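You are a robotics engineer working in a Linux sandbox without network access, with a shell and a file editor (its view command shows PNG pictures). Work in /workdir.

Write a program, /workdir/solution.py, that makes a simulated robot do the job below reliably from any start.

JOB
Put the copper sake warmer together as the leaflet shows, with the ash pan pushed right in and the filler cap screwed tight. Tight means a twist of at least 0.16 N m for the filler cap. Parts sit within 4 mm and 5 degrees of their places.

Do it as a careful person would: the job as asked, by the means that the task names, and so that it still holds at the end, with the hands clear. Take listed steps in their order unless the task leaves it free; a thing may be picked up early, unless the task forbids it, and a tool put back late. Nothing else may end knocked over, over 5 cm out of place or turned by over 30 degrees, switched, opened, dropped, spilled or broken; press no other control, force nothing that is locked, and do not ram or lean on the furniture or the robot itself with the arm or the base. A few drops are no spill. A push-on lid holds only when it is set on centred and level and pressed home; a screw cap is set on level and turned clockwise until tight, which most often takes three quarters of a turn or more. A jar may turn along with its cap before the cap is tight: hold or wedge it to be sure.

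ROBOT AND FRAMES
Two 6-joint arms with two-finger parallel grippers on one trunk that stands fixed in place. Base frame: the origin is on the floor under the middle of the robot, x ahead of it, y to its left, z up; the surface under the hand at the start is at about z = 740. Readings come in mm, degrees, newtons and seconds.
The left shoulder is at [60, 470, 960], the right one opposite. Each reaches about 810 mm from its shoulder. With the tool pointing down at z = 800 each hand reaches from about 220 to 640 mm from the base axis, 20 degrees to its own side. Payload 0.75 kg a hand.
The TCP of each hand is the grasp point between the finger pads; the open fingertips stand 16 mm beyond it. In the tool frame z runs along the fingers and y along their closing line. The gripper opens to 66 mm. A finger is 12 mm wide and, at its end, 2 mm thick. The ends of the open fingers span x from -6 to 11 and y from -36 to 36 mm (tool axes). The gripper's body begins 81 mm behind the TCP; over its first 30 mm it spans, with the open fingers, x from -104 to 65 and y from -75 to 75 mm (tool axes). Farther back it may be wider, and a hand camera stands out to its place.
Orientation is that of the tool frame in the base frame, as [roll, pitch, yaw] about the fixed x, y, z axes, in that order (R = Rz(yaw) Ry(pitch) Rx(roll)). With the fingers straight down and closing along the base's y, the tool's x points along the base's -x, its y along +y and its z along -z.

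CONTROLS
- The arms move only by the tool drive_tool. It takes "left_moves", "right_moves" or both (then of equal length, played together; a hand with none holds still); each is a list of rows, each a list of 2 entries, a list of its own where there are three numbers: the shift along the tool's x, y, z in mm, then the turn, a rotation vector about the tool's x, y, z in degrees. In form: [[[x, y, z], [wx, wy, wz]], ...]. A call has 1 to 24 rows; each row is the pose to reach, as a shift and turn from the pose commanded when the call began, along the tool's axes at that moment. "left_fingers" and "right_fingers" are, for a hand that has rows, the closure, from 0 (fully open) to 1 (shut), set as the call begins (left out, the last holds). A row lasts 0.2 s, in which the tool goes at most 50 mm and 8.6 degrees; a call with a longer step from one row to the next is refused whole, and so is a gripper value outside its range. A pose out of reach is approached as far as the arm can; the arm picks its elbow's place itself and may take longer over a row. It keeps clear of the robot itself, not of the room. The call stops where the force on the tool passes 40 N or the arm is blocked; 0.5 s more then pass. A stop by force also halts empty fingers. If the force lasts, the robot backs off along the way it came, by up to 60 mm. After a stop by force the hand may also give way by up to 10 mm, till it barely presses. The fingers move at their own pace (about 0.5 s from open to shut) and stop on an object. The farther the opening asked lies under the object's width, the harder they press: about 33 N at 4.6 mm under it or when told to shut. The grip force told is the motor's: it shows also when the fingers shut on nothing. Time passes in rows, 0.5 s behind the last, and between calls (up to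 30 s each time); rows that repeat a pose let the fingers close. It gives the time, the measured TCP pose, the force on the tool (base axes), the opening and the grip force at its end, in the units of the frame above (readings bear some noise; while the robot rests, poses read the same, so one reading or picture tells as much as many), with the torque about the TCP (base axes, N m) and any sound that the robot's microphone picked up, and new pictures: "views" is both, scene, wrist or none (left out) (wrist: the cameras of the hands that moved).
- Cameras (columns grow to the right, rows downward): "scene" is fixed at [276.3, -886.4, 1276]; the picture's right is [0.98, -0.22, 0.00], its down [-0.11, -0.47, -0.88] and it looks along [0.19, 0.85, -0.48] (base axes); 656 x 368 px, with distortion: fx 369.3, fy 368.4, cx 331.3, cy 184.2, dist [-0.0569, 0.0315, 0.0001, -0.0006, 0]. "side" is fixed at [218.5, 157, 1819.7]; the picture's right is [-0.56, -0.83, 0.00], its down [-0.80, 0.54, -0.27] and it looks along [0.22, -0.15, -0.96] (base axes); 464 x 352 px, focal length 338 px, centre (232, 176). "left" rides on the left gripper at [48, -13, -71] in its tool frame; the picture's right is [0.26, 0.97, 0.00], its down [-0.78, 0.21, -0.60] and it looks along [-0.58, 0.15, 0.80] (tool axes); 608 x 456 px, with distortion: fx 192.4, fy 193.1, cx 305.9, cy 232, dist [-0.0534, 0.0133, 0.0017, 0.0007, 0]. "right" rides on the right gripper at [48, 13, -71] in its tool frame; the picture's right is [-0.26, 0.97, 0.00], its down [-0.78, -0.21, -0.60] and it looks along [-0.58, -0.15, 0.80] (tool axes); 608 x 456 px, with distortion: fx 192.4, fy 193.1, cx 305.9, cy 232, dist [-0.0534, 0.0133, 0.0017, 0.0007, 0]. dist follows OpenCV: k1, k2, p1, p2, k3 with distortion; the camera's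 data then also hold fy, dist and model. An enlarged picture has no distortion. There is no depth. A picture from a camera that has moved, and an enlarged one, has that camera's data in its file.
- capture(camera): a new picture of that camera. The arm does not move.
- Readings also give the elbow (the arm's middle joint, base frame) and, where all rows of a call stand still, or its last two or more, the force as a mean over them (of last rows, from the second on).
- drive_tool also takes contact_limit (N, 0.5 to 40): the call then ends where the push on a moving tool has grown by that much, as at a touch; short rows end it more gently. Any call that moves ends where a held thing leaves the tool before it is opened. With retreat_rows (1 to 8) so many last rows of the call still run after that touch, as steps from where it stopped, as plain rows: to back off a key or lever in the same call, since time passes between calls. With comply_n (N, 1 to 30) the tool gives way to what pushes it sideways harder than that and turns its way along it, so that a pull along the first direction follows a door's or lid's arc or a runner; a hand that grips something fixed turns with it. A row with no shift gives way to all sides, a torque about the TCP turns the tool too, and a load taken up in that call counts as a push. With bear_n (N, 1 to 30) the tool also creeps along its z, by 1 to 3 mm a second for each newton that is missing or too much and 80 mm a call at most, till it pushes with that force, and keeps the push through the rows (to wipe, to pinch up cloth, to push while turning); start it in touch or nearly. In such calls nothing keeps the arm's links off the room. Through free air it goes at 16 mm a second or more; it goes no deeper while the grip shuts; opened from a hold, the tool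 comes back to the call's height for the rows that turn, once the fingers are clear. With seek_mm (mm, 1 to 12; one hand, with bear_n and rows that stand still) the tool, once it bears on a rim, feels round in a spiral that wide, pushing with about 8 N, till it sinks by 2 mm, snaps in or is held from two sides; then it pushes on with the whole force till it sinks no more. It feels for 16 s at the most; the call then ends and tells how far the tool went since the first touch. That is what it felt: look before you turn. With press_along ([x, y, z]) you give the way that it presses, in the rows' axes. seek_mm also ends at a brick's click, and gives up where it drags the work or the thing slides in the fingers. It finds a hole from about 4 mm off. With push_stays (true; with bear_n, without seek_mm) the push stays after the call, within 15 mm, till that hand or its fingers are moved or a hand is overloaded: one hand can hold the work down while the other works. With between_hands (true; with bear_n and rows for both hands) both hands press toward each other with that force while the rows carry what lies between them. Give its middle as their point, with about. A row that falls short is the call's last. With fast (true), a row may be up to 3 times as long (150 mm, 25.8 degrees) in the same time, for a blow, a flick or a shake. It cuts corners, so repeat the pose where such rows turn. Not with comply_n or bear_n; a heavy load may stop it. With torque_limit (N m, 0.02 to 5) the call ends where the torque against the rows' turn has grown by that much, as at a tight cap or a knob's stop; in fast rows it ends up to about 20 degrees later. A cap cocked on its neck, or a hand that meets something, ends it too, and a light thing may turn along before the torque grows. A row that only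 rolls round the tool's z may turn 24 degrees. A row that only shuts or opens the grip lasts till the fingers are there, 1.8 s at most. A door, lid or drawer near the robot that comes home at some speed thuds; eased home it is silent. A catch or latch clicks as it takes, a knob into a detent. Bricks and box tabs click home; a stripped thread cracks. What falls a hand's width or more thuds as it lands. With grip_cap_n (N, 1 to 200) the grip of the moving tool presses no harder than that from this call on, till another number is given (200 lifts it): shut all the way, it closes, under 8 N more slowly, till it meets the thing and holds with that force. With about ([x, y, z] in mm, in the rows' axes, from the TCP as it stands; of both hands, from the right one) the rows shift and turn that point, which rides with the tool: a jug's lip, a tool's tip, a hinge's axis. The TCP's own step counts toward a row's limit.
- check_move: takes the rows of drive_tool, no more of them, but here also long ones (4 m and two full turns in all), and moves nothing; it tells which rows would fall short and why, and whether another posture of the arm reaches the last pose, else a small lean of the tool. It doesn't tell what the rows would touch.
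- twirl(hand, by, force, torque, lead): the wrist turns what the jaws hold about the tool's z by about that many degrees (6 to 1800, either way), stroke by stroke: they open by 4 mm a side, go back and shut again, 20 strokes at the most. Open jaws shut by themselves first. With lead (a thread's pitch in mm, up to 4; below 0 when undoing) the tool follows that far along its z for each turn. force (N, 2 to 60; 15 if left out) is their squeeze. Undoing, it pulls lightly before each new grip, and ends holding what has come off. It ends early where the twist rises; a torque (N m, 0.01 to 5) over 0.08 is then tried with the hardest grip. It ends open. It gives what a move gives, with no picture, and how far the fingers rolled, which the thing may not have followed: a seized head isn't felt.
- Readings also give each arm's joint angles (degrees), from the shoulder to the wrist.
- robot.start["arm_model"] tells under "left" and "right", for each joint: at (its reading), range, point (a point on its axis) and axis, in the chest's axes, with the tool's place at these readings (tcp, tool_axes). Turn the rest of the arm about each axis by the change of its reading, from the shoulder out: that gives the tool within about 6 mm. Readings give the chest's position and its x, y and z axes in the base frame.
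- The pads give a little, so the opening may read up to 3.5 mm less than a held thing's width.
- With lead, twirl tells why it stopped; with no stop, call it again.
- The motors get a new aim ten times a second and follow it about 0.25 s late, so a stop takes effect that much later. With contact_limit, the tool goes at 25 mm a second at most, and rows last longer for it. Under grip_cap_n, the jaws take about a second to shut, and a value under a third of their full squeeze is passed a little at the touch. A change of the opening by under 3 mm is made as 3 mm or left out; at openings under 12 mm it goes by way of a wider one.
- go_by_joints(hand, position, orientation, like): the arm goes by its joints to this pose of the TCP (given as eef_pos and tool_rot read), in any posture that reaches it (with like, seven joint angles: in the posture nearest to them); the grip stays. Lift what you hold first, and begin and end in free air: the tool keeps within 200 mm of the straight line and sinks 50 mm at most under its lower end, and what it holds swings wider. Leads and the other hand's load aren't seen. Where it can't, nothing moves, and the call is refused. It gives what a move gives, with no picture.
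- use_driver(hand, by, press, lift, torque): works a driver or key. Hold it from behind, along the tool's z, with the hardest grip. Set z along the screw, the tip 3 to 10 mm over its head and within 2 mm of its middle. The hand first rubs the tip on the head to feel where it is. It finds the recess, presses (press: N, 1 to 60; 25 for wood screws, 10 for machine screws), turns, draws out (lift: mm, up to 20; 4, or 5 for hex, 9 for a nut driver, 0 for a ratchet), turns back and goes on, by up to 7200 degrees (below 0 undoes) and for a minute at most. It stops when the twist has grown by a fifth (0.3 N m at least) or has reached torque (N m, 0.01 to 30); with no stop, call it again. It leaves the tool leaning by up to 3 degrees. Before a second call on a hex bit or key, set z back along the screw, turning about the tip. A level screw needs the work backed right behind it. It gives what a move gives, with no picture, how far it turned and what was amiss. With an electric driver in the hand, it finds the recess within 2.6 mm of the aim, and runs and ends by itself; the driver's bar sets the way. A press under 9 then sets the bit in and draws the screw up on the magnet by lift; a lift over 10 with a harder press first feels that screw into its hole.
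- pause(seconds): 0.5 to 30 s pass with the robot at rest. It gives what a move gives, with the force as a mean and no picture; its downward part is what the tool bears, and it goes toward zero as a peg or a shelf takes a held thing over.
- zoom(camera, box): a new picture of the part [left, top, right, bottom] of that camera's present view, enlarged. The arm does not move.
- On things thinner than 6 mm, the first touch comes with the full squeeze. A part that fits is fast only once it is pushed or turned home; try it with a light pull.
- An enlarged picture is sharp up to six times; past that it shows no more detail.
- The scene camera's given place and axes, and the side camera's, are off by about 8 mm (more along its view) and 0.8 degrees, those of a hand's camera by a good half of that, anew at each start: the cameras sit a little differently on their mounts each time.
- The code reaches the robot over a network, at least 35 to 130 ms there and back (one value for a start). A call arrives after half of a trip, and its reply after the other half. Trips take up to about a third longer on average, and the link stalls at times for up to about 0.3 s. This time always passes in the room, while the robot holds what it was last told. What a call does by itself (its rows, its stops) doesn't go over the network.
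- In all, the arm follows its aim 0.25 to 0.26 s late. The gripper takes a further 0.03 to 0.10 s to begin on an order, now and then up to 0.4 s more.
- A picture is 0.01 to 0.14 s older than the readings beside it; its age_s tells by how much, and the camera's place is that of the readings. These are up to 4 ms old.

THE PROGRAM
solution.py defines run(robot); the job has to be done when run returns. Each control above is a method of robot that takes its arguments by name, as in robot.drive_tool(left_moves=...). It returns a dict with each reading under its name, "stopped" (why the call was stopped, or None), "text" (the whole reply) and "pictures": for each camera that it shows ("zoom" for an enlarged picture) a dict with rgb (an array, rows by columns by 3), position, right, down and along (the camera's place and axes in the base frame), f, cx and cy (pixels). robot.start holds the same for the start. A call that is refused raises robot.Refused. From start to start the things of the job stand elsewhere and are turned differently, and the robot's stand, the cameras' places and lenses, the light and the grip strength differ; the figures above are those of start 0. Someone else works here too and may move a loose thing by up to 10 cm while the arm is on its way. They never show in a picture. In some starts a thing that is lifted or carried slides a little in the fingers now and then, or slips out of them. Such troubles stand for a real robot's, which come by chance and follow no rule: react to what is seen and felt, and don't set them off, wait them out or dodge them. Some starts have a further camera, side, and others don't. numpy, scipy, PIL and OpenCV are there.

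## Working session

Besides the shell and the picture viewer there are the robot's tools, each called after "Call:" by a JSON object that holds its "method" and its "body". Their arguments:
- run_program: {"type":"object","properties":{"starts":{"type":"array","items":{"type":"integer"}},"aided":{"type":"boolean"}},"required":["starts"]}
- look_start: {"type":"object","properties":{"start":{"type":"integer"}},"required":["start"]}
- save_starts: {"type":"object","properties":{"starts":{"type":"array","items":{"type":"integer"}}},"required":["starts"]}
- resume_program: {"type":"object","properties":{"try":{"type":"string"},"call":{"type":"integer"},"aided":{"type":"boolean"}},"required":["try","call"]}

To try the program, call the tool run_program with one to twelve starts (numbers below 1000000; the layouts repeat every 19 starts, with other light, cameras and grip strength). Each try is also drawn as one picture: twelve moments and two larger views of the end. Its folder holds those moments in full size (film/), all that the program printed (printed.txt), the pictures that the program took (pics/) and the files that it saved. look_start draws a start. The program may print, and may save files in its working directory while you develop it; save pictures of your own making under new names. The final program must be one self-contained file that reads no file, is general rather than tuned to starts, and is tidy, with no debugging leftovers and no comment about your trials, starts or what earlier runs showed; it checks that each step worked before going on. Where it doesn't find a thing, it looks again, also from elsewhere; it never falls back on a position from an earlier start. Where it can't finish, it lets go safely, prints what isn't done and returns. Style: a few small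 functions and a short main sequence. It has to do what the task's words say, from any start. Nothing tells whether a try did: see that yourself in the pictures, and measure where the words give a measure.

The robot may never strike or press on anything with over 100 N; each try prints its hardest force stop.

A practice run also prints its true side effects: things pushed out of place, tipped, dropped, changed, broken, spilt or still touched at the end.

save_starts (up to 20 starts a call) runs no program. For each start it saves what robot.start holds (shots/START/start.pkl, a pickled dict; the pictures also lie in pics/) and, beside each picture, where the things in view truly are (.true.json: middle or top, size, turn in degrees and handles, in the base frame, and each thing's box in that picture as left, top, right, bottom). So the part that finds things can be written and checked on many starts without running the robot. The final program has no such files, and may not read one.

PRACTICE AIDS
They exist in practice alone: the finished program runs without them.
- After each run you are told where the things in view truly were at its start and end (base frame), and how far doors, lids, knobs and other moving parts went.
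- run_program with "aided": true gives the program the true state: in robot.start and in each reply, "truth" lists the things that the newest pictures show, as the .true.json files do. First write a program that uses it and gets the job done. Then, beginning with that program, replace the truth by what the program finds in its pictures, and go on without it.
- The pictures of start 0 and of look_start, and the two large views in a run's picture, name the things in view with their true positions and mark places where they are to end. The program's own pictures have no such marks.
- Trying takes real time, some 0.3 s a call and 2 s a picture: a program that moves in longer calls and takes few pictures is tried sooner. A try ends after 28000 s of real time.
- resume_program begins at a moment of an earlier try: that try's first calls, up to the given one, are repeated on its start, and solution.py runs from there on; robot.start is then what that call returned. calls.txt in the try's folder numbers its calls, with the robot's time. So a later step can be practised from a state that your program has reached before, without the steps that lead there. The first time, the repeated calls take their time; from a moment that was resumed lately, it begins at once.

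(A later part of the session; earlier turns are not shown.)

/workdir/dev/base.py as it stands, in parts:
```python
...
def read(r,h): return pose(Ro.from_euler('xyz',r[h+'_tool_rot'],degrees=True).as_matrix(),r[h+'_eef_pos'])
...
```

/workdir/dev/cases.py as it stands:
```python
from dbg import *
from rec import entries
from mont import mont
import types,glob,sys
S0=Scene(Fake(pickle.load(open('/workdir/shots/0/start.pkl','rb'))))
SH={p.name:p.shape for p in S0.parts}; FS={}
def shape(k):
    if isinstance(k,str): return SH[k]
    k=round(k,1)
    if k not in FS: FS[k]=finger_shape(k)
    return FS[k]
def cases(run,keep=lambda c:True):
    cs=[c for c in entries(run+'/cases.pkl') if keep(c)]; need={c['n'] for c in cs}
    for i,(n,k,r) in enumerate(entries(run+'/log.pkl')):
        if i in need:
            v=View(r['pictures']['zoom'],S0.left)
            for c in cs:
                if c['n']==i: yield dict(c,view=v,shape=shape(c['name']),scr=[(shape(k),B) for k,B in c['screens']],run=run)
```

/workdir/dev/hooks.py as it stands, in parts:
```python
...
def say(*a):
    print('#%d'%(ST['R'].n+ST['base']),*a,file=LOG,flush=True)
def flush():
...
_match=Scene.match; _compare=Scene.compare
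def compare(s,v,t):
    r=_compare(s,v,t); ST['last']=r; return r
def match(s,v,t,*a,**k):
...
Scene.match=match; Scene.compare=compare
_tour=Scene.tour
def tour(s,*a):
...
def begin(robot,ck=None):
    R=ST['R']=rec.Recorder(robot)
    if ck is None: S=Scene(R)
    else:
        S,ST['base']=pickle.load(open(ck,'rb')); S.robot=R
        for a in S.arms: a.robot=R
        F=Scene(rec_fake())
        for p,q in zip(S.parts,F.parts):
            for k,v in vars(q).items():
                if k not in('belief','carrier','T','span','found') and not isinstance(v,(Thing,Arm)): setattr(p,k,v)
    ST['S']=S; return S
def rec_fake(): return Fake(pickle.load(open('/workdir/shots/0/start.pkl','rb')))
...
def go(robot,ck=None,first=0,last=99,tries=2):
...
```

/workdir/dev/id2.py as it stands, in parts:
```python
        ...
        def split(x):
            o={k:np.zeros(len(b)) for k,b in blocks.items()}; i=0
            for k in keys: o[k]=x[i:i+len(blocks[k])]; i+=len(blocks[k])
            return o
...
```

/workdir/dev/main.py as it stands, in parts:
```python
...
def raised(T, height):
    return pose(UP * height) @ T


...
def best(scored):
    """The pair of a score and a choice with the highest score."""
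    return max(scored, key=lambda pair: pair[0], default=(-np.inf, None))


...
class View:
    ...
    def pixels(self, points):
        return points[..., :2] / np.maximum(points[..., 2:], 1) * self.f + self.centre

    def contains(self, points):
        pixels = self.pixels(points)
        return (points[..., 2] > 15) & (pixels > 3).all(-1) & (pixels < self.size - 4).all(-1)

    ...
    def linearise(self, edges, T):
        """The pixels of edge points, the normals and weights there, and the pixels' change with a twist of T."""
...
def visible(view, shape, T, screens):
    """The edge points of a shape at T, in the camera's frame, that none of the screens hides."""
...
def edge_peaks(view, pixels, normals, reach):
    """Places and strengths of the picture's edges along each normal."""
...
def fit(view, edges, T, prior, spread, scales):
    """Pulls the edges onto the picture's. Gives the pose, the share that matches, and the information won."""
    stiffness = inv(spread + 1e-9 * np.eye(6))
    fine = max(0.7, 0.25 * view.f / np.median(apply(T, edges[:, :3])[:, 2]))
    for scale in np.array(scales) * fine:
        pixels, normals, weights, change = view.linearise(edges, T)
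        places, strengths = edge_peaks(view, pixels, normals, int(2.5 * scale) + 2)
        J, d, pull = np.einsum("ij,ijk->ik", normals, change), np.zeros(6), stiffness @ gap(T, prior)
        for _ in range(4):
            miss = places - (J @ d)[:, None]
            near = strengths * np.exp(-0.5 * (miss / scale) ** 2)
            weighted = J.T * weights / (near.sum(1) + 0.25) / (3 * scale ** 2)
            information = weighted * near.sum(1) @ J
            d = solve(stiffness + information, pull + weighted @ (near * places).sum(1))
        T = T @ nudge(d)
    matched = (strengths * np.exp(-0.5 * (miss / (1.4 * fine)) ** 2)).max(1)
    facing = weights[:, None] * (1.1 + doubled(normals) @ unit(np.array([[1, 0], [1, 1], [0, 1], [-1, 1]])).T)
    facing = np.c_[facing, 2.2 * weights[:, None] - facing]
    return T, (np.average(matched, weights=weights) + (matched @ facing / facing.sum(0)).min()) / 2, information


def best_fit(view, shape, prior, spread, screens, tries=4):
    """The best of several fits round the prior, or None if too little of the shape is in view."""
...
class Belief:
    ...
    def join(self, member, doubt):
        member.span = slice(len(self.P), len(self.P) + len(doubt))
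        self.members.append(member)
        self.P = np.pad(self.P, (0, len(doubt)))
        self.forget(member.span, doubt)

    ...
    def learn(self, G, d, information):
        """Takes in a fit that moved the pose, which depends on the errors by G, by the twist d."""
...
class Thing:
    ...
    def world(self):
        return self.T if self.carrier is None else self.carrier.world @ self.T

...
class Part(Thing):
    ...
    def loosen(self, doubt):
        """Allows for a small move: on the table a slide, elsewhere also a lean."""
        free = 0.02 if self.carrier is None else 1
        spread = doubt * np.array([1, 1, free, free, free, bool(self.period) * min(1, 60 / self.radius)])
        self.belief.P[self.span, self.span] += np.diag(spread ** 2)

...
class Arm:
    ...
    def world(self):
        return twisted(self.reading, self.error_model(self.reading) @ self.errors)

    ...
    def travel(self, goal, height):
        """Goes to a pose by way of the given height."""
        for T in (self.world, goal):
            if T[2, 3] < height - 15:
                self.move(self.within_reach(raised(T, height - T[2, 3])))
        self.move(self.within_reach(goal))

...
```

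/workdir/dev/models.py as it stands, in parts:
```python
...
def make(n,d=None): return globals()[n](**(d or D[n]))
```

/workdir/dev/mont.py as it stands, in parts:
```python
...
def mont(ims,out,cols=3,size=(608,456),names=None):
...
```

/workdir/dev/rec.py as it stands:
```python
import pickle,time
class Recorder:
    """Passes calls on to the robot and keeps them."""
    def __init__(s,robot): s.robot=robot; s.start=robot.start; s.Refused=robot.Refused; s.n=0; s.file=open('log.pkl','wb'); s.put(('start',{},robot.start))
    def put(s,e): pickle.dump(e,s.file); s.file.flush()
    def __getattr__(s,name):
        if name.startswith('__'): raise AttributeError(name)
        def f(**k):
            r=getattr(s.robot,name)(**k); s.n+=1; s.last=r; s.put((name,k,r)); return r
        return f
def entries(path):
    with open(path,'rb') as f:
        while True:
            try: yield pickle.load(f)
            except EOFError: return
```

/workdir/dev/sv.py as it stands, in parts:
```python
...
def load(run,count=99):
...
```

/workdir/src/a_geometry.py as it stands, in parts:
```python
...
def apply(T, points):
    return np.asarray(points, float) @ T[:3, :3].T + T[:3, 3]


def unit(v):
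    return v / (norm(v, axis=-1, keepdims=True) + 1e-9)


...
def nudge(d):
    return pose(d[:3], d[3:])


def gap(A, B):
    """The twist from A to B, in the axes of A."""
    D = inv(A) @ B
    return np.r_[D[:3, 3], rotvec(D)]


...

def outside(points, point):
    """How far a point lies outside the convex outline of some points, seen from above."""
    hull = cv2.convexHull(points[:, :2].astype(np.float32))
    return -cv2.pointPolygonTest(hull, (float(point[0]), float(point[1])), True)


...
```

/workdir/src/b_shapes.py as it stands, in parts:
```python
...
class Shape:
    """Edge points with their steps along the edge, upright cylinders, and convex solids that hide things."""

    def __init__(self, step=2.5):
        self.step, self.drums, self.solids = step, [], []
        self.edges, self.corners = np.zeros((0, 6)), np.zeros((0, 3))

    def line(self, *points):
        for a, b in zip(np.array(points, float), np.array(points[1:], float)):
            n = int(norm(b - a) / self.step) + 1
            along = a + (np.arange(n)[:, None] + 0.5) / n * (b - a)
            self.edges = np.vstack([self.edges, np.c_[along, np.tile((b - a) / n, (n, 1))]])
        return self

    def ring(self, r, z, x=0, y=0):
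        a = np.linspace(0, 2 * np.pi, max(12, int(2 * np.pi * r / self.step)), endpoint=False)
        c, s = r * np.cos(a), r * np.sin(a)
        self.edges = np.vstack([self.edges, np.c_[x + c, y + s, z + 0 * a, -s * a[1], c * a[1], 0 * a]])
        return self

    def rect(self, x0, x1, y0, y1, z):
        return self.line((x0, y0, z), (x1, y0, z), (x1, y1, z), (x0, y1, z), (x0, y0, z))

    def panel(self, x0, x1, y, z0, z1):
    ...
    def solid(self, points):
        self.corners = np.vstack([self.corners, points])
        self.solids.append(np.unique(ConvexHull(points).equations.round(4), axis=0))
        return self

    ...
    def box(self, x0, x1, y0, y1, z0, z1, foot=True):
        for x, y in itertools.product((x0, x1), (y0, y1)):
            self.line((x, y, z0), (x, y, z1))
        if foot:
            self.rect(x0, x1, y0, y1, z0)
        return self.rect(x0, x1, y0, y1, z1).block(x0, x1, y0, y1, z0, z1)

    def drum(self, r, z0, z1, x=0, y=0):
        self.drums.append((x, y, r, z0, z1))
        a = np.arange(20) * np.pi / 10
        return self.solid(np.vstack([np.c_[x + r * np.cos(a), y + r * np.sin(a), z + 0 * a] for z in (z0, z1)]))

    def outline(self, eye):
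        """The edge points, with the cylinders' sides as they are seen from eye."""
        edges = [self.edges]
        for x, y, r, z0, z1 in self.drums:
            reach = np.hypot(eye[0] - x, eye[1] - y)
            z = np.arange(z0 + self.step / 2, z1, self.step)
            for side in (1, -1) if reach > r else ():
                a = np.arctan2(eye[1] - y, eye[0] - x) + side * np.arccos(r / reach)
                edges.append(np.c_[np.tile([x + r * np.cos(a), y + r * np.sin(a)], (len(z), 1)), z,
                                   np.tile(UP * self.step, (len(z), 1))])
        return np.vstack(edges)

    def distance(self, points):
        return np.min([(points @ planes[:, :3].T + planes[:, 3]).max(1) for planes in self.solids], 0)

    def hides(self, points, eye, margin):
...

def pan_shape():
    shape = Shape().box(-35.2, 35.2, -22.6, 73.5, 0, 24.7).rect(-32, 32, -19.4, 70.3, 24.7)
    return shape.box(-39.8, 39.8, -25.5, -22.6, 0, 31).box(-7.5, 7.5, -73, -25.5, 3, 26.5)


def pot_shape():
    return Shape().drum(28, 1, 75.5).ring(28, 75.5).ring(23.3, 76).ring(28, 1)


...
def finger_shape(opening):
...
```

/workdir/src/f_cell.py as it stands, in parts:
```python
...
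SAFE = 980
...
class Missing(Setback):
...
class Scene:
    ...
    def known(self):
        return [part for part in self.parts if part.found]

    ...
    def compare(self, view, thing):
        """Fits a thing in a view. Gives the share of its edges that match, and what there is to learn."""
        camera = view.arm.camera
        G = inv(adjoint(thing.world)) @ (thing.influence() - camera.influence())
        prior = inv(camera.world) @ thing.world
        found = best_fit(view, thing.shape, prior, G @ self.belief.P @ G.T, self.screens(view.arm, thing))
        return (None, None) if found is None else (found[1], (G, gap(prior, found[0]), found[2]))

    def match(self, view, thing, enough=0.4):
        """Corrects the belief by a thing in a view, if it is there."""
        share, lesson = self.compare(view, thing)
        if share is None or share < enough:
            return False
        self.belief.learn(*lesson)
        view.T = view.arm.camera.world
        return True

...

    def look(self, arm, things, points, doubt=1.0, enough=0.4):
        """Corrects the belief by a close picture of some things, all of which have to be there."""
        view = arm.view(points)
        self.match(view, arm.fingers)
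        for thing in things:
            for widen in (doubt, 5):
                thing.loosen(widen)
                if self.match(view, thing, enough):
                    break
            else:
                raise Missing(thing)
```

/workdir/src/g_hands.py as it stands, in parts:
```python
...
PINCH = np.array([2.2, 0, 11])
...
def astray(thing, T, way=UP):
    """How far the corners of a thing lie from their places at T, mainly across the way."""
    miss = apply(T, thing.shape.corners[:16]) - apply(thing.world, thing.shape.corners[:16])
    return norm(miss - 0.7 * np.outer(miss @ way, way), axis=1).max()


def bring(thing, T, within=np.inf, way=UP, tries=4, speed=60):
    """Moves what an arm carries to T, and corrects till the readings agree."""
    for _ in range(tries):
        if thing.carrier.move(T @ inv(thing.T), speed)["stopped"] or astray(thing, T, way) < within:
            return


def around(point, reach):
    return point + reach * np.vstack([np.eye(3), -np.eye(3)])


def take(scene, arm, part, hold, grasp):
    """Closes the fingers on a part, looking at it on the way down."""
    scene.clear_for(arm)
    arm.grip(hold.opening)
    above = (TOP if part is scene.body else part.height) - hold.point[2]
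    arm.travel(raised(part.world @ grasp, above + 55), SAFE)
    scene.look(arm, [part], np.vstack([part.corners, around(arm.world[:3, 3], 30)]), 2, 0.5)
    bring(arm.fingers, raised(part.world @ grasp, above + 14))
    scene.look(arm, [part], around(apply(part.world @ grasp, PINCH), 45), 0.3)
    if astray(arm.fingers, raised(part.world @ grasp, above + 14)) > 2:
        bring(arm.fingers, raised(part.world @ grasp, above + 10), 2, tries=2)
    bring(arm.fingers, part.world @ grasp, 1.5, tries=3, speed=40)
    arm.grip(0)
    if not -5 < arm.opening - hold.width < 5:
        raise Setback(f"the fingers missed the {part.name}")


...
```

```bash
cd /workdir; python3 - <<'E'
import re
p='src/b_shapes.py'; s=open(p).read()
s=s.replace('''    """Edge points with their steps along the edge, upright cylinders, and convex solids that hide things."""

    def __init__(self, step=2.5):
        self.step, self.drums, self.solids = step, [], []
        self.edges, self.corners = np.zeros((0, 6)), np.zeros((0, 3))

    def line(self, *points):
        for a, b in zip(np.array(points, float), np.array(points[1:], float)):
            n = int(norm(b - a) / self.step) + 1
            along = a + (np.arange(n)[:, None] + 0.5) / n * (b - a)
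            self.edges = np.vstack([self.edges, np.c_[along, np.tile((b - a) / n, (n, 1))]])
        return self
''','''    """Edge points with their steps along the edge, round rods, and convex solids that hide things."""

    def __init__(self, step=2.5):
        self.step, self.solids = step, []
        self.edges, self.rods, self.corners = np.zeros((0, 6)), np.zeros((0, 7)), np.zeros((0, 3))

    def line(self, *points, r=0):
        for a, b in zip(np.array(points, float), np.array(points[1:], float)):
            n = int(norm(b - a) / self.step) + 1
            along = np.c_[a + (np.arange(n)[:, None] + 0.5) / n * (b - a), np.tile((b - a) / n, (n, 1))]
            if r:
                self.rods = np.vstack([self.rods, np.c_[along, np.full(n, r)]])
            else:
                self.edges = np.vstack([self.edges, along])
        return self
''')
s=s.replace('''    def rect(self, x0, x1, y0, y1, z):
        return self.line((x0, y0, z), (x1, y0, z), (x1, y1, z), (x0, y1, z), (x0, y0, z))
''','''    def rect(self, x0, x1, y0, y1, z, r=0):
        return self.line((x0, y0, z), (x1, y0, z), (x1, y1, z), (x0, y1, z), (x0, y0, z), r=r)
''')
s=s.replace('''    def drum(self, r, z0, z1, x=0, y=0):
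        self.drums.append((x, y, r, z0, z1))
''','''    def rounded(self, x0, x1, y0, y1, z0, z1, r):
        x0, x1, y0, y1, z0, z1 = x0 + r, x1 - r, y0 + r, y1 - r, z0 + r, z1 - r
        for x, y in itertools.product((x0, x1), (y0, y1)):
            self.line((x, y, z0), (x, y, z1), r=r)
        self.rect(x0, x1, y0, y1, z0, r).rect(x0, x1, y0, y1, z1, r)
        return self.solid(np.vstack([around(corner, r) for corner in itertools.product((x0, x1), (y0, y1), (z0, z1))]))

    def drum(self, r, z0, z1, x=0, y=0):
        self.line((x, y, z0), (x, y, z1), r=r)
''')
a=s.index('    def outline'); b=s.index('    def distance')
s=s[:a]+'''    def outline(self, eye):
        """The edge points, with the rods' sides as they are seen from eye."""
        points, steps, r = self.rods[:, :3], self.rods[:, 3:6], self.rods[:, 6:]
        aside = np.cross(unit(steps), eye - points)
        lean = np.minimum(1, r / norm(aside, axis=1, keepdims=True))
        middle = points + r * lean * np.cross(unit(aside), unit(steps))
        sides = [np.c_[middle + side * r * np.sqrt(1 - lean ** 2) * unit(aside), steps] for side in (1, -1)]
        return np.vstack([self.edges, *sides])

'''+s[b:]
open(p,'w').write(s)
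p='src/g_hands.py'; s=open(p).read()
s=s.replace('''def around(point, reach):
    return point + reach * np.vstack([np.eye(3), -np.eye(3)])


''','')
open(p,'w').write(s)
p='src/a_geometry.py'; s=open(p).read()
s=s.replace('''def outside(points''','''def around(point, reach):
    return point + reach * np.vstack([np.eye(3), -np.eye(3)])


def outside(points''')
open(p,'w').write(s)
E
cat > dev/dims.py <<'E'
from cases import *
def refine(make,D,sd,groups,scales=(4,3,2,1.5,1,1,.8),verbose=True):
    """groups: list of dict(T=T_cam_obj, S=prior cov, views=[(view,screens,C)]). make(**D)."""
    keys=[k for k in D if sd.get(k,sd.get('*',0))>0]; D=dict(D); D0=dict(D); n=len(keys); N=n+6*len(groups)
    for g in groups: g['T0']=g['T']
    for sc in scales:
        H=np.zeros((N,N)); b=np.zeros(N); shares=[]
        shp=[make(**D)]+[make(**{**D,k:D[k]+1e-3}) for k in keys]
        for i,k in enumerate(keys): w=1/sd.get(k,sd.get('*'))**2; H[i,i]=w; b[i]=w*(D0[k]-D[k])
        for gi,g in enumerate(groups):
            sl=np.r_[np.arange(n),n+6*gi+np.arange(6)]; W=inv(g['S']); H[np.ix_(sl[n:],sl[n:])]+=W; b[sl[n:]]+=W@gap(g['T'],g['T0'])
            for v,screens,C in g['views']:
                T=C@g['T']; eye=inv(T)[:3,3]
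                E=shp[0].outline(eye); ok=v.contains(apply(T,E[:,:3]))&~shp[0].hides(E[:,:3],eye,-.15)
                for s,back in screens: ok[ok]&=~s.hides(apply(back@T,E[ok,:3]),back[:3,3],.5)
                if ok.sum()<5: continue
                U,nr,wt,ch=v.linearise(E[ok],T); JD=[]
                s2=sc*max(0.7,0.25*v.f/np.median(apply(T,E[ok,:3])[:,2]))
                for s in shp[1:]:
                    E2=s.outline(eye); JD.append(((v.pixels(apply(T,E2[ok,:3]))-U)*nr).sum(1)/1e-3 if len(E2)==len(E) else np.zeros(ok.sum()))
                J=np.c_[np.array(JD).T,np.einsum('ij,ijk->ik',nr,ch)]
                pl,st=edge_peaks(v,U,nr,int(2.5*s2)+2); near=st*np.exp(-.5*(pl/s2)**2); w=J.T*wt/(near.sum(1)+.25)/(3*s2**2)
                H[np.ix_(sl,sl)]+=w*near.sum(1)@J; b[sl]+=w@(near*pl).sum(1); shares.append((st*np.exp(-.5*(pl/1.4/s2*sc)**2)).max(1).mean())
        d=solve(H,b)
        for i,k in enumerate(keys): D[k]+=d[i]
        for gi,g in enumerate(groups): g['T']=g['T']@nudge(d[n+6*gi:n+6*gi+6])
    e=np.sqrt(np.diag(inv(H)))
    if verbose: print(' '.join(f'{k}={D[k]:.2f}({e[i]:.2f})' for i,k in enumerate(keys)),'share',np.mean(shares).round(3))
    return D
def groups(name,runs,keep=lambda c:True,least=.5,S=(2,2,2,1.5,1.5,1.5)):
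    out=[]
    for run in sorted(sum((glob.glob('/workdir/runs/%s*'%a) for a in runs),[])):
        if os.path.exists(run+'/cases.pkl'):
            for c in cases(run,lambda c:c['name']==name and c['ok'] and c['share']>least and norm(c['T'][:3,3])<(400 if name=='body' else 230) and keep(c)):
                out.append(dict(T=c['T'],S=np.diag(S)**2.,views=[(c['view'],c['scr'],np.eye(4))],n='%s:%d'%(run.split('/')[-1][:3],c['n'])))
    return out
def show(gs,shape,out='/tmp/m.jpg',cols=3,gain=.6):
    ims=[]
    for g in gs:
        v,scr,C=g['views'][0]; T=C@g['T']; im=(255*(v.rgb[:,:,::-1]/255.)**gain).astype(np.uint8); E=visible(v,shape,T,scr)
        for u in v.pixels(apply(T,E[:,:3])): cv2.circle(im,tuple((u*16).round().astype(int)),10,(0,255,0),-1,cv2.LINE_AA,4)
        ims.append(im)
    mont(ims,out,cols,names=[g['n'] for g in gs])
import os
E
cat > /tmp/p1.py <<'E'
import sys; sys.path.insert(0,'/workdir/dev')
from dims import *
def pan(w,y1,y0,h,t,pw,pt,pz0,ph,hw,hy,hz0,hz1,z0,r,hb):
    return Shape().box(-w,w,y0,y1,z0,h).rect(t-w,w-t,y0+t,y1-t,h).box(-pw,pw,y0-pt,y0,pz0,ph).rounded(-hw,hw,hy,hb,hz0,hz1,r)
D=dict(w=35.2,y1=73.5,y0=-22.6,h=24.7,t=3.2,pw=39.8,pt=2.9,pz0=0,ph=31,hw=7.7,hy=-72.5,hz0=3,hz1=26,z0=0,r=3,hb=-25.5)
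gs=groups('ash pan',['014','015','016','017','018']); print([g['n'] for g in gs])
D=refine(pan,D,{'*':1,'y1':0.01,'pz0':0.01,'pw':.3},gs)
show(gs[-6:],pan(**D))
E
python3 /tmp/p1.py; python3 -c "
import pickle
t=pickle.load(open('/workdir/truth19.pkl','rb')); t=t[0]
for x in (t if isinstance(t,list) else t.values()): print({k:v for k,v in x.items() if k not in('box',)})" | cut -c1-330
```

```text
['014:31', '014:33', '014:37', '014:41', '014:46', '015:31', '015:33', '015:37', '015:46', '016:4', '018:31', '018:33', '018:40', '018:44', '018:49', '018:153', '018:199', '018:201', '018:206', '018:213', '018:216']
w=35.48(0.08) y1=73.50(0.01) y0=-23.12(0.26) h=24.55(0.18) t=3.42(0.04) pw=40.03(0.09) pt=2.75(0.04) pz0=0.00(0.01) ph=31.04(0.11) hw=8.17(0.03) hy=-71.91(0.30) hz0=1.75(0.24) hz1=25.23(0.17) z0=0.00(1.00) r=4.73(0.19) hb=-26.08(0.30) share 0.716
{'name': 'copper warmer body', 'centre': [568.0, -74.0, 809.0], 'size': [305.0, 140.0, 138.0], 'yaw': -84.0, 'tilt': 0, 'foot_top_z': [740.0, 878.0]}
{'name': 'ash pan', 'centre': [412.0, 155.0, 755.0], 'size': [80.0, 147.0, 31.0], 'yaw': -95.0, 'tilt': 0, 'foot_top_z': [740.0, 771.0]}
{'name': 'iron fire pot', 'centre': [546.0, 289.0, 778.0], 'size': [56.0, 56.0, 76.0], 'yaw': -104.0, 'tilt': 0, 'foot_top_z': [740.0, 816.0]}
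{'name': 'charcoal briquette', 'centre': [412.0, 253.0, 763.0], 'size': [44.0, 44.0, 46.0], 'yaw': -69.0, 'tilt': 0, 'foot_top_z': [740.0, 786.0]}
{'name': 'snack grill', 'centre': [594.0, 175.0, 772.0], 'size': [54.0, 112.0, 64.0], 'yaw': 5.0, 'tilt': 0, 'foot_top_z': [740.0, 804.0]}
{'name': 'bath cover', 'centre': [380.0, -369.0, 757.0], 'size': [138.0, 134.0, 34.0], 'yaw': -106.0, 'tilt': 0, 'foot_top_z': [740.0, 774.0]}
{'name': 'tin beaker', 'centre': [607.0, -323.0, 798.0], 'size': [48.0, 48.0, 116.0], 'yaw': -64.0, 'tilt': 0, 'foot_top_z': [740.0, 856.0]}
{'name': 'beaker lid', 'centre': [387.0, -62.0, 754.0], 'size': [50.0, 50.0, 29.0], 'yaw': -103.0, 'tilt': 0, 'foot_top_z': [740.0, 769.0]}
{'name': 'tin beaker', 'centre': [611.0, -430.0, 798.0], 'size': [48.0, 48.0, 116.0], 'yaw': -95.0, 'tilt': 0, 'foot_top_z': [740.0, 856.0]}
{'name': 'beaker lid', 'centre': [411.0, -153.0, 754.0], 'size': [50.0, 50.0, 29.0], 'yaw': -59.0, 'tilt': 0, 'foot_top_z': [740.0, 769.0]}
{'name': 'sake thermometer', 'centre': [629.0, 354.0, 786.0], 'size': [36.0, 36.0, 84.0], 'yaw': -90.0, 'tilt': 2, 'foot_top_z': [743.0, 829.0]}
{'name': 'filler cap', 'centre': [433.0, 33.0, 749.0], 'size': [32.0, 32.0, 19.0], 'yaw': -89.0, 'tilt': 0, 'foot_top_z': [740.0, 759.0]}
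```

View /tmp/m.jpg

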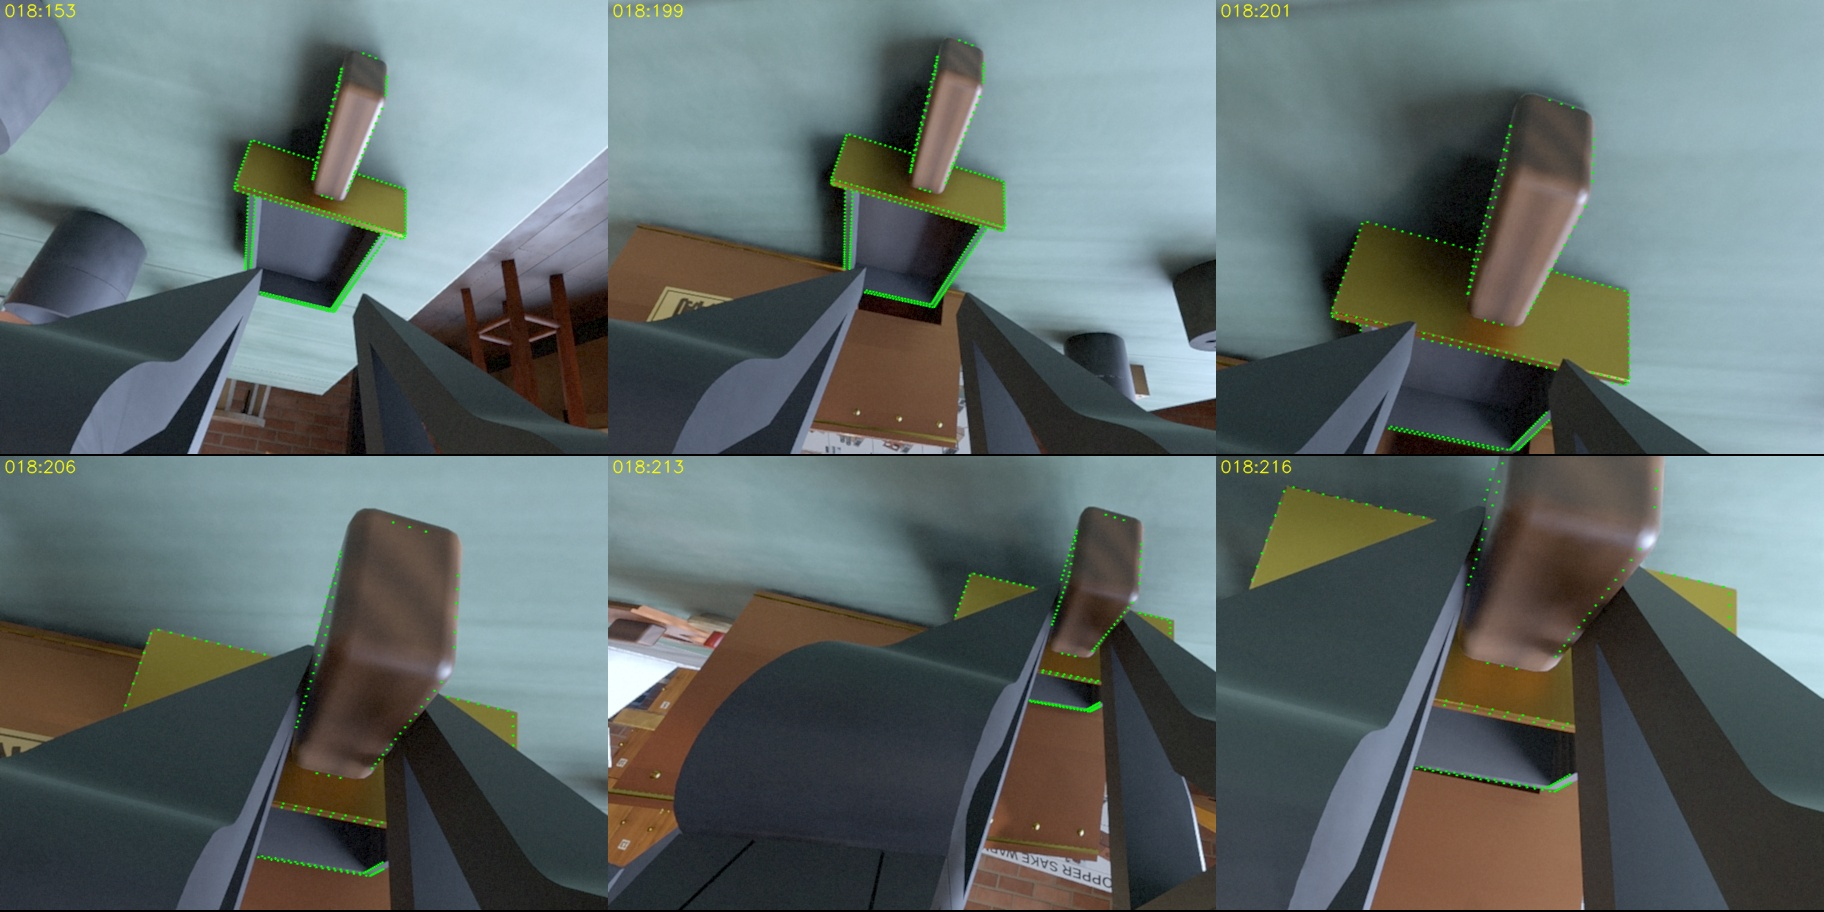

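```bash
cd /workdir; python3 - <<'E'
p='src/b_shapes.py'; s=open(p).read()
s=s.replace('''        return self.solid(np.vstack([around(corner, r) for corner in itertools.product((x0, x1), (y0, y1), (z0, z1))]))
''','''        signs = np.array(list(itertools.product((-1, 1), repeat=3)))
        corners = np.where(signs > 0, (x1, y1, z1), (x0, y0, z0))
        return self.solid(np.vstack([corners + r * signs * bulge for bulge in 0.4 + 0.56 * np.eye(3)]))
''')
open(p,'w').write(s)
E
cat > /tmp/p1.py <<'E'
import sys; sys.path.insert(0,'/workdir/dev')
from dims import *
def pan(w,y1,y0,h,t,pw,pt,pz0,ph,hw,hy,hz0,hz1,z0,r,hb):
    return Shape().box(-w,w,y0,y1,z0,h).rect(t-w,w-t,y0+t,y1-t,h).box(-pw,pw,y0-pt,y0,pz0,ph).rounded(-hw,hw,hy,hb,hz0,hz1,r)
D=dict(w=35.2,y1=73.5,y0=-22.5,h=24.7,t=3.2,pw=40,pt=3,pz0=0,ph=31,hw=8,hy=-73.5,hz0=1,hz1=25,z0=0,r=3.2,hb=-25.5)
gs=groups('ash pan',['014','015','016','017','018'])
D=refine(pan,D,{'*':1,'y1':0,'pz0':0,'pw':.3,'hy':.1,'hb':.1},gs)
show(gs[-5:-2],pan(**D))
E
python3 /tmp/p1.py
```

```text
w=35.49(0.06) y0=-23.09(0.12) h=24.66(0.17) t=3.42(0.04) pw=40.08(0.08) pt=2.75(0.04) ph=31.11(0.11) hw=8.26(0.03) hy=-73.46(0.09) hz0=1.68(0.25) hz1=24.98(0.17) z0=0.00(1.00) r=5.09(0.16) hb=-25.53(0.09) share 0.707
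```

View /tmp/m.jpg

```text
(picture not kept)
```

```bash
cd /workdir; python3 - <<'E'
p='src/b_shapes.py'; s=open(p).read()
a=s.index('        signs = np.array(list(itertools.product((-1, 1), repeat=3)))'); b=s.index('    def drum')
s=s[:a]+'''        return self.solid(np.vstack([around(corner, r) for corner in itertools.product((x0, x1), (y0, y1), (z0, z1))]))

'''+s[b:]
open(p,'w').write(s)
E
cat > /tmp/p1.py <<'E'
import sys; sys.path.insert(0,'/workdir/dev')
from dims import *
def pan(w,y1,y0,h,t,pw,pt,pz0,ph,hw,hy,hz0,hz1,z0,r,hb):
    return Shape().box(-w,w,y0,y1,z0,h).rect(t-w,w-t,y0+t,y1-t,h).box(-pw,pw,y0-pt,y0,pz0,ph).rounded(-hw,hw,hy,hb,hz0,hz1,r)
D=dict(w=35.2,y1=73.5,y0=-22.5,h=24.7,t=3.2,pw=40,pt=3,pz0=0,ph=31,hw=8,hy=-72.5,hz0=0.3,hz1=24.6,z0=0,r=3.3,hb=-25.5)
gs=groups('ash pan',['014','015','016','017','018'])
D=refine(pan,D,{'*':1,'y1':0,'pz0':0,'pw':.3,'r':0,'hb':.1},gs,scales=(2,1.5,1,1,1,1))
show(gs[-5:-2],pan(**D))
E
python3 /tmp/p1.py
```

```text
w=35.35(0.08) y0=-22.70(0.16) h=24.59(0.19) t=3.39(0.05) pw=39.94(0.10) pt=2.74(0.05) ph=31.03(0.13) hw=8.08(0.03) hy=-72.18(0.19) hz0=0.04(0.25) hz1=24.30(0.17) z0=0.00(1.00) hb=-25.54(0.10) share 0.669
```

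View /tmp/m.jpg

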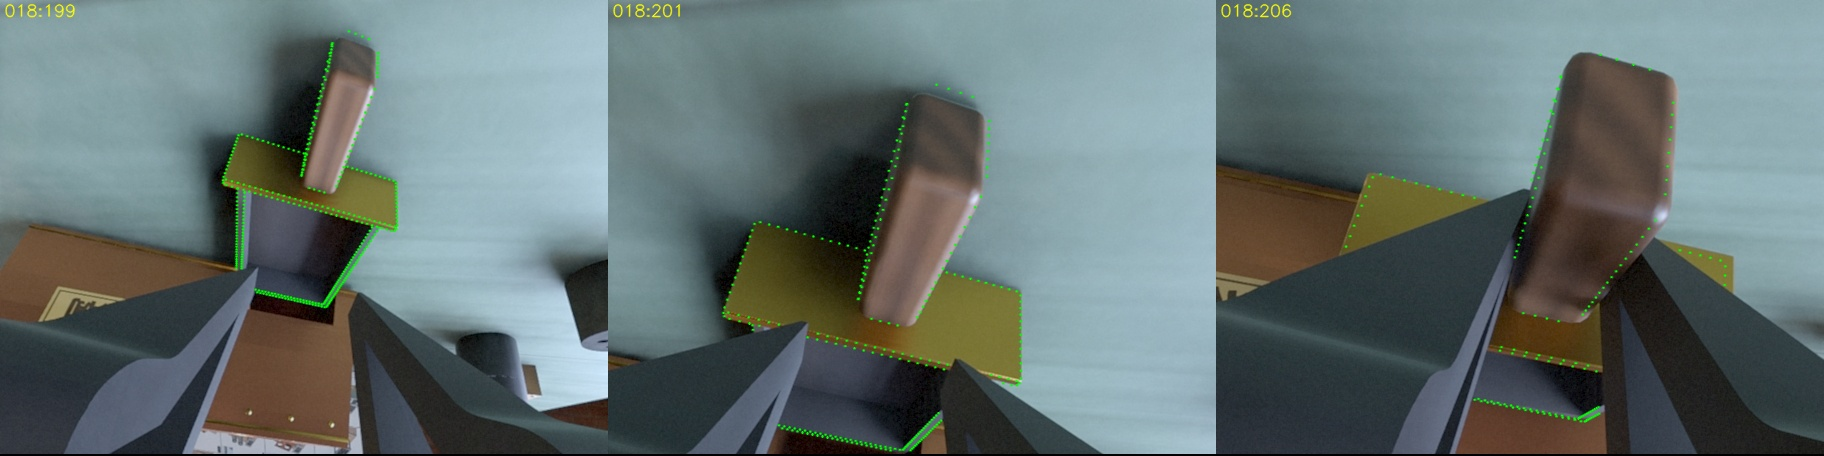

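```bash
cd /workdir; cat > /tmp/p1.py <<'E'
import sys; sys.path.insert(0,'/workdir/dev')
from dims import *
def pan(w,y1,y0,h,t,pw,pt,pz0,ph,hw,hy,hz0,hz1,z0,r,hb):
    return Shape().box(-w,w,y0,y1,z0,h).rect(t-w,w-t,y0+t,y1-t,h).box(-pw,pw,y0-pt,y0,pz0,ph).rounded(-hw,hw,hy,hb,hz0,hz1,r)
gs=groups('ash pan',['014','015','016','017','018'])
T0=[g['T'] for g in gs]
for hz0,hz1,hy in((2,24,-73.5),(3,25,-73.5),(4,26,-73.5),(5,27,-73.5),(3,25,-72),(2,26,-72)):
    D=dict(w=35.3,y1=73.5,y0=-22.6,h=24.7,t=3.3,pw=40,pt=2.8,pz0=0,ph=31,hw=8,hy=hy,hz0=hz0,hz1=hz1,z0=0,r=3.3,hb=-25.5)
    sh=pan(**D); out=[]
    for g,T in zip(gs,T0):
        v,scr,_=g['views'][0]; r=best_fit(v,sh,T,g['S'],scr,8); g['T']=r[0]; out.append(r[1])
    print(hz0,hz1,hy,np.mean(out).round(3),end=' ')
    D=refine(pan,D,{'*':1,'y1':0,'pz0':0,'pw':.3,'r':0,'hb':.1},gs,scales=(2,1.5,1,1,1,1))
    if hz0==4: show(gs[-5:-2],pan(**D))
E
python3 /tmp/p1.py | sed 's/([0-9.]*)//g'
```

```text
2 24 -73.5 0.683 w=35.37 y0=-22.77 h=24.61 t=3.38 pw=39.95 pt=2.71 ph=31.00 hw=8.09 hy=-73.47 hz0=2.00 hz1=24.09 z0=0.00 hb=-25.50 share 0.717
3 25 -73.5 0.682 w=35.34 y0=-22.52 h=24.83 t=3.37 pw=40.02 pt=2.74 ph=31.03 hw=8.08 hy=-72.84 hz0=2.51 hz1=24.49 z0=0.00 hb=-25.54 share 0.721
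4 26 -73.5 0.677 w=35.34 y0=-22.67 h=24.88 t=3.35 pw=40.01 pt=2.74 ph=31.14 hw=7.99 hy=-73.00 hz0=3.06 hz1=25.80 z0=0.00 hb=-25.51 share 0.708
5 27 -73.5 0.673 w=35.29 y0=-22.68 h=24.94 t=3.36 pw=40.01 pt=2.74 ph=31.08 hw=7.98 hy=-72.96 hz0=3.75 hz1=26.68 z0=0.00 hb=-25.51 share 0.704
3 25 -72 0.697 w=35.30 y0=-22.36 h=24.87 t=3.38 pw=40.03 pt=2.73 ph=31.04 hw=8.04 hy=-71.04 hz0=1.37 hz1=24.70 z0=0.00 hb=-25.55 share 0.742
2 26 -72 0.7 w=35.33 y0=-22.70 h=24.71 t=3.38 pw=40.00 pt=2.74 ph=31.08 hw=7.95 hy=-71.56 hz0=0.95 hz1=25.88 z0=0.00 hb=-25.51 share 0.726
```

View /tmp/m.jpg

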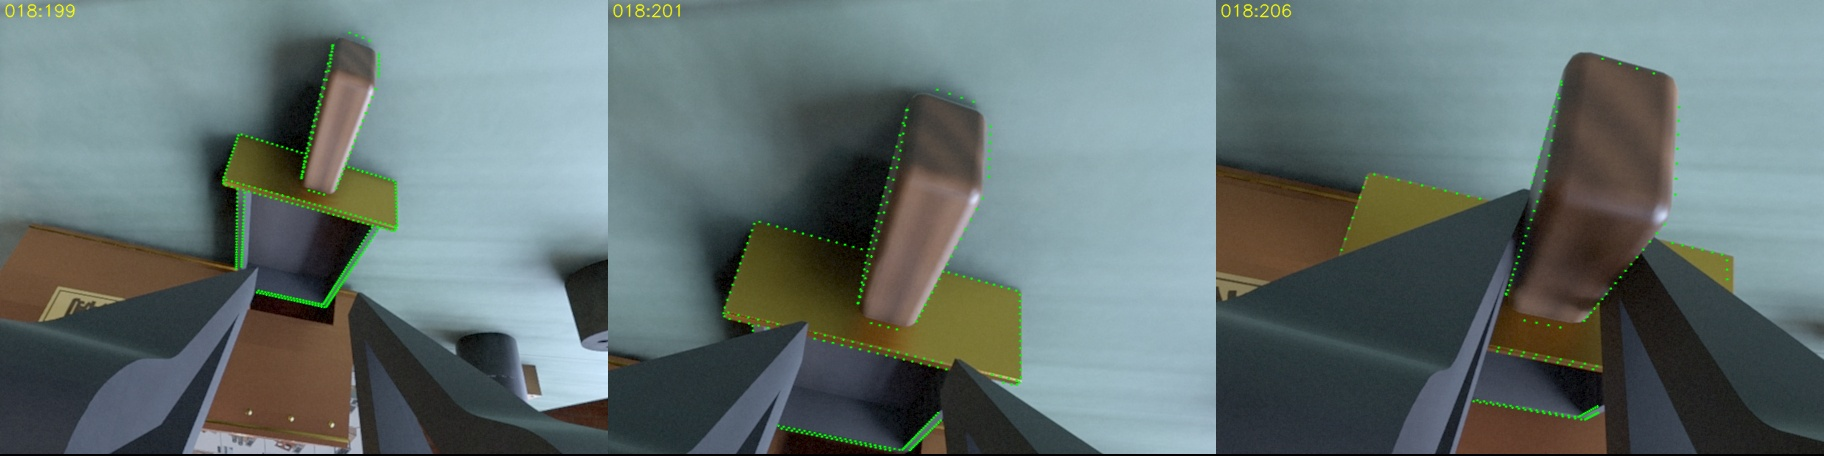

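```bash
cd /workdir; python3 - <<'E'
p='src/b_shapes.py'; s=open(p).read()
a=s.index('def pan_shape'); b=s.index('def pot_shape')
s=s[:a]+'''def pan_shape():
    shape = Shape().box(-35.3, 35.3, -22.6, 73.5, 0, 24.8).rect(-31.9, 31.9, -19.2, 70.1, 24.8)
    return shape.box(-40, 40, -25.4, -22.6, 0, 31).rounded(-8, 8, -71.2, -25.5, 1.4, 24.7, 3.3)


'''+s[b:]
open(p,'w').write(s)
p='src/f_cell.py'; s=open(p).read()
a=s.index('    def look(self')
s=s[:a]+'''    def recognise(self, view, thing, doubt, enough):
        """Matches a thing that may have moved a little or, if that fits clearly better, a lot."""
        before, trials = self.belief.P, []
        for widen, handicap in ((doubt, 0), (4, 0.06), (12, 0.1)):
            self.belief.P = before.copy()
            thing.loosen(widen)
            share, lesson = self.compare(view, thing)
            if share is None and not trials:
                return
            trials.append(((share or 0) - handicap, (self.belief.P, lesson)))
            if trials[-1][0] > 0.6:
                break
        share, (self.belief.P, lesson) = best(trials)
        if share < enough:
            raise Missing(thing)
        self.belief.learn(*lesson)

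    def look(self, arm, things, points, doubt=1.0, enough=0.4):
        """Corrects the belief by a close picture of some things, which have to be there."""
        view = arm.view(points)
        self.match(view, arm.fingers)
        for thing in things:
            self.recognise(view, thing, doubt, enough)
'''
open(p,'w').write(s)
p='src/g_hands.py'; s=open(p).read()
a=s.index('    arm.travel(raised(part.world @ grasp, above + 55), SAFE)'); b=s.index('    bring(arm.fingers, part.world @ grasp, 1.5')
s=s[:a]+'''    arm.travel(raised(part.world @ grasp, above + 55), SAFE)
    scene.look(arm, [part], np.vstack([part.corners, around(arm.world[:3, 3], 30)]), 2, 0.5)
    for height in (14, 14, 14):
        bring(arm.fingers, raised(part.world @ grasp, above + height))
        scene.look(arm, [part], around(apply(part.world @ grasp, PINCH), 45), 0.3, 0.45)
        if astray(arm.fingers, raised(part.world @ grasp, above + height)) < 5:
            break
    if astray(arm.fingers, raised(part.world @ grasp, above + 14)) > 2:
        bring(arm.fingers, raised(part.world @ grasp, above + 10), 2, tries=2)
'''+s[b:]
open(p,'w').write(s)

p='dev/hooks.py'; s=open(p).read()
a=s.index('def match(s'); b=s.index('_tour=Scene.tour')
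s=s[:a]+'''def record(s,v,t,before,sh,ok,note=''):
    if v is ST['view'] and sh is not None:
        key=lambda x:getattr(x,'name',None) or v.arm.opening
        others=[x for x in s.known()+[v.arm.fingers] if x is not t]
        pickle.dump(dict(n=v.n-ST['base'],name=key(t),prior=before,T=inv(v.arm.camera.world)@t.world,ok=ok,share=sh,cam=v.arm.camera.world,carrier=getattr(t.carrier,'name',None),screens=[(key(x),inv(x.world)@v.arm.camera.world) for x in others]),CASES); CASES.flush()
        T=inv(v.arm.camera.world)@t.world; E=visible(v,t.shape,T,s.screens(v.arm,t))
        ST['drawn'].append((v.pixels(apply(T,E[:,:3])),(0,255,0) if ok else (0,0,255)))
        if not ST.get('quiet') and (t is not v.arm.fingers or sh<.5): say('  see',v.arm.name[0],getattr(t,'name','fingers'),note or '%.2f'%sh,'n%d'%len(E),gap(before,T).round(1) if ok else 'NO')
def match(s,v,t,*a,**k):
    before=inv(v.arm.camera.world)@t.world; ok=_match(s,v,t,*a,**k); record(s,v,t,before,ST['last'][0],ok); return ok
_rec=Scene.recognise
def recognise(s,v,t,*a,**k):
    before=inv(v.arm.camera.world)@t.world; ST['all']=[]; ok=False
    try: r=_rec(s,v,t,*a,**k); ok=True; return r
    finally:
        sh=[x for x in ST['all'] if x is not None]
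        if sh: record(s,v,t,before,max(sh),ok,'/'.join('%.2f'%x for x in sh))
        else: say('  see',v.arm.name[0],t.name,'hidden')
Scene.match=match; Scene.compare=compare; Scene.recognise=recognise
'''+s[b:]
s=s.replace("r=_compare(s,v,t); ST['last']=r; return r","r=_compare(s,v,t); ST['last']=r; ST.setdefault('all',[]).append(r[0]); return r")
s=s.replace("        F=Scene(rec_fake())\n","        F=Scene(rec_fake())\n        for a in S.arms: a.fingers.shape=finger_shape(a.drawn)\n")
open(p,'w').write(s)
E
cat solution.py; cat > solution.py <<'E'
import sys; sys.path.insert(0,'/workdir/dev')
from hooks import *
def run(robot): go(robot,'/workdir/runs/018_start9/ck_1.pkl',1,1,1)
E
```

```text
import sys; sys.path.insert(0,'/workdir/dev')
from hooks import *
def run(robot): go(robot,last=1,tries=2)
```

Call:
{"method": "resume_program", "body": {"try": "018_start9", "call": 149}}

```text
start 9: the program ran to its end; ended at 317 s after 47 calls; force stops 0; side effects: kd drawer is still touched; picture: runs/019_start9/film.png
truly, at the start (base frame, mm): copper warmer body middle [570.0, -40.0, 809.0], turned -89.0 degrees; ash pan middle [446.0, 184.0, 755.0], turned -87.0 degrees; iron fire pot middle [544.0, 289.0, 778.0], turned -88.0 degrees; charcoal briquette middle [418.0, 310.0, 763.0], turned -64.0 degrees; snack grill middle [643.0, 192.0, 772.0], turned -3.0 degrees; bath cover middle [504.0, -390.0, 757.0], turned -94.0 degrees; tin beaker middle [630.0, -258.0, 798.0], turned -92.0 degrees; beaker lid middle [368.0, -43.0, 754.0], turned -89.0 degrees; tin beaker middle [643.0, -327.0, 798.0], turned -97.0 degrees; beaker lid middle [453.0, -188.0, 754.0], turned -101.0 degrees; sake thermometer middle [629.0, 354.0, 786.0],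 turned -90.0 degrees; filler cap middle [421.0, 61.0, 749.0], turned -90.0 degrees
truly, at the end (base frame, mm): copper warmer body middle [511.0, -38.0, 809.0], turned -109.0 degrees; ash pan middle [407.0, 98.0, 763.0], turned -109.0 degrees; iron fire pot middle [544.0, 289.0, 778.0], turned -88.0 degrees; charcoal briquette middle [418.0, 310.0, 763.0], turned -64.0 degrees; snack grill middle [643.0, 192.0, 772.0], turned -3.0 degrees; bath cover middle [504.0, -390.0, 757.0], turned -94.0 degrees; tin beaker middle [630.0, -258.0, 798.0], turned -92.0 degrees; beaker lid middle [283.0, -98.0, 754.0], turned -89.0 degrees; tin beaker middle [643.0, -327.0, 798.0], turned -97.0 degrees; beaker lid middle [464.0, -239.0, 754.0], turned -101.0 degrees; sake thermometer middle [629.0, 354.0, 786.0], turned -90.0 degrees; filler cap middle [324.0, -159.0, 749.0], turned -105.0 degrees
setback 1 the body is not where it was
FAILED Missing('the body is not where it was')
```

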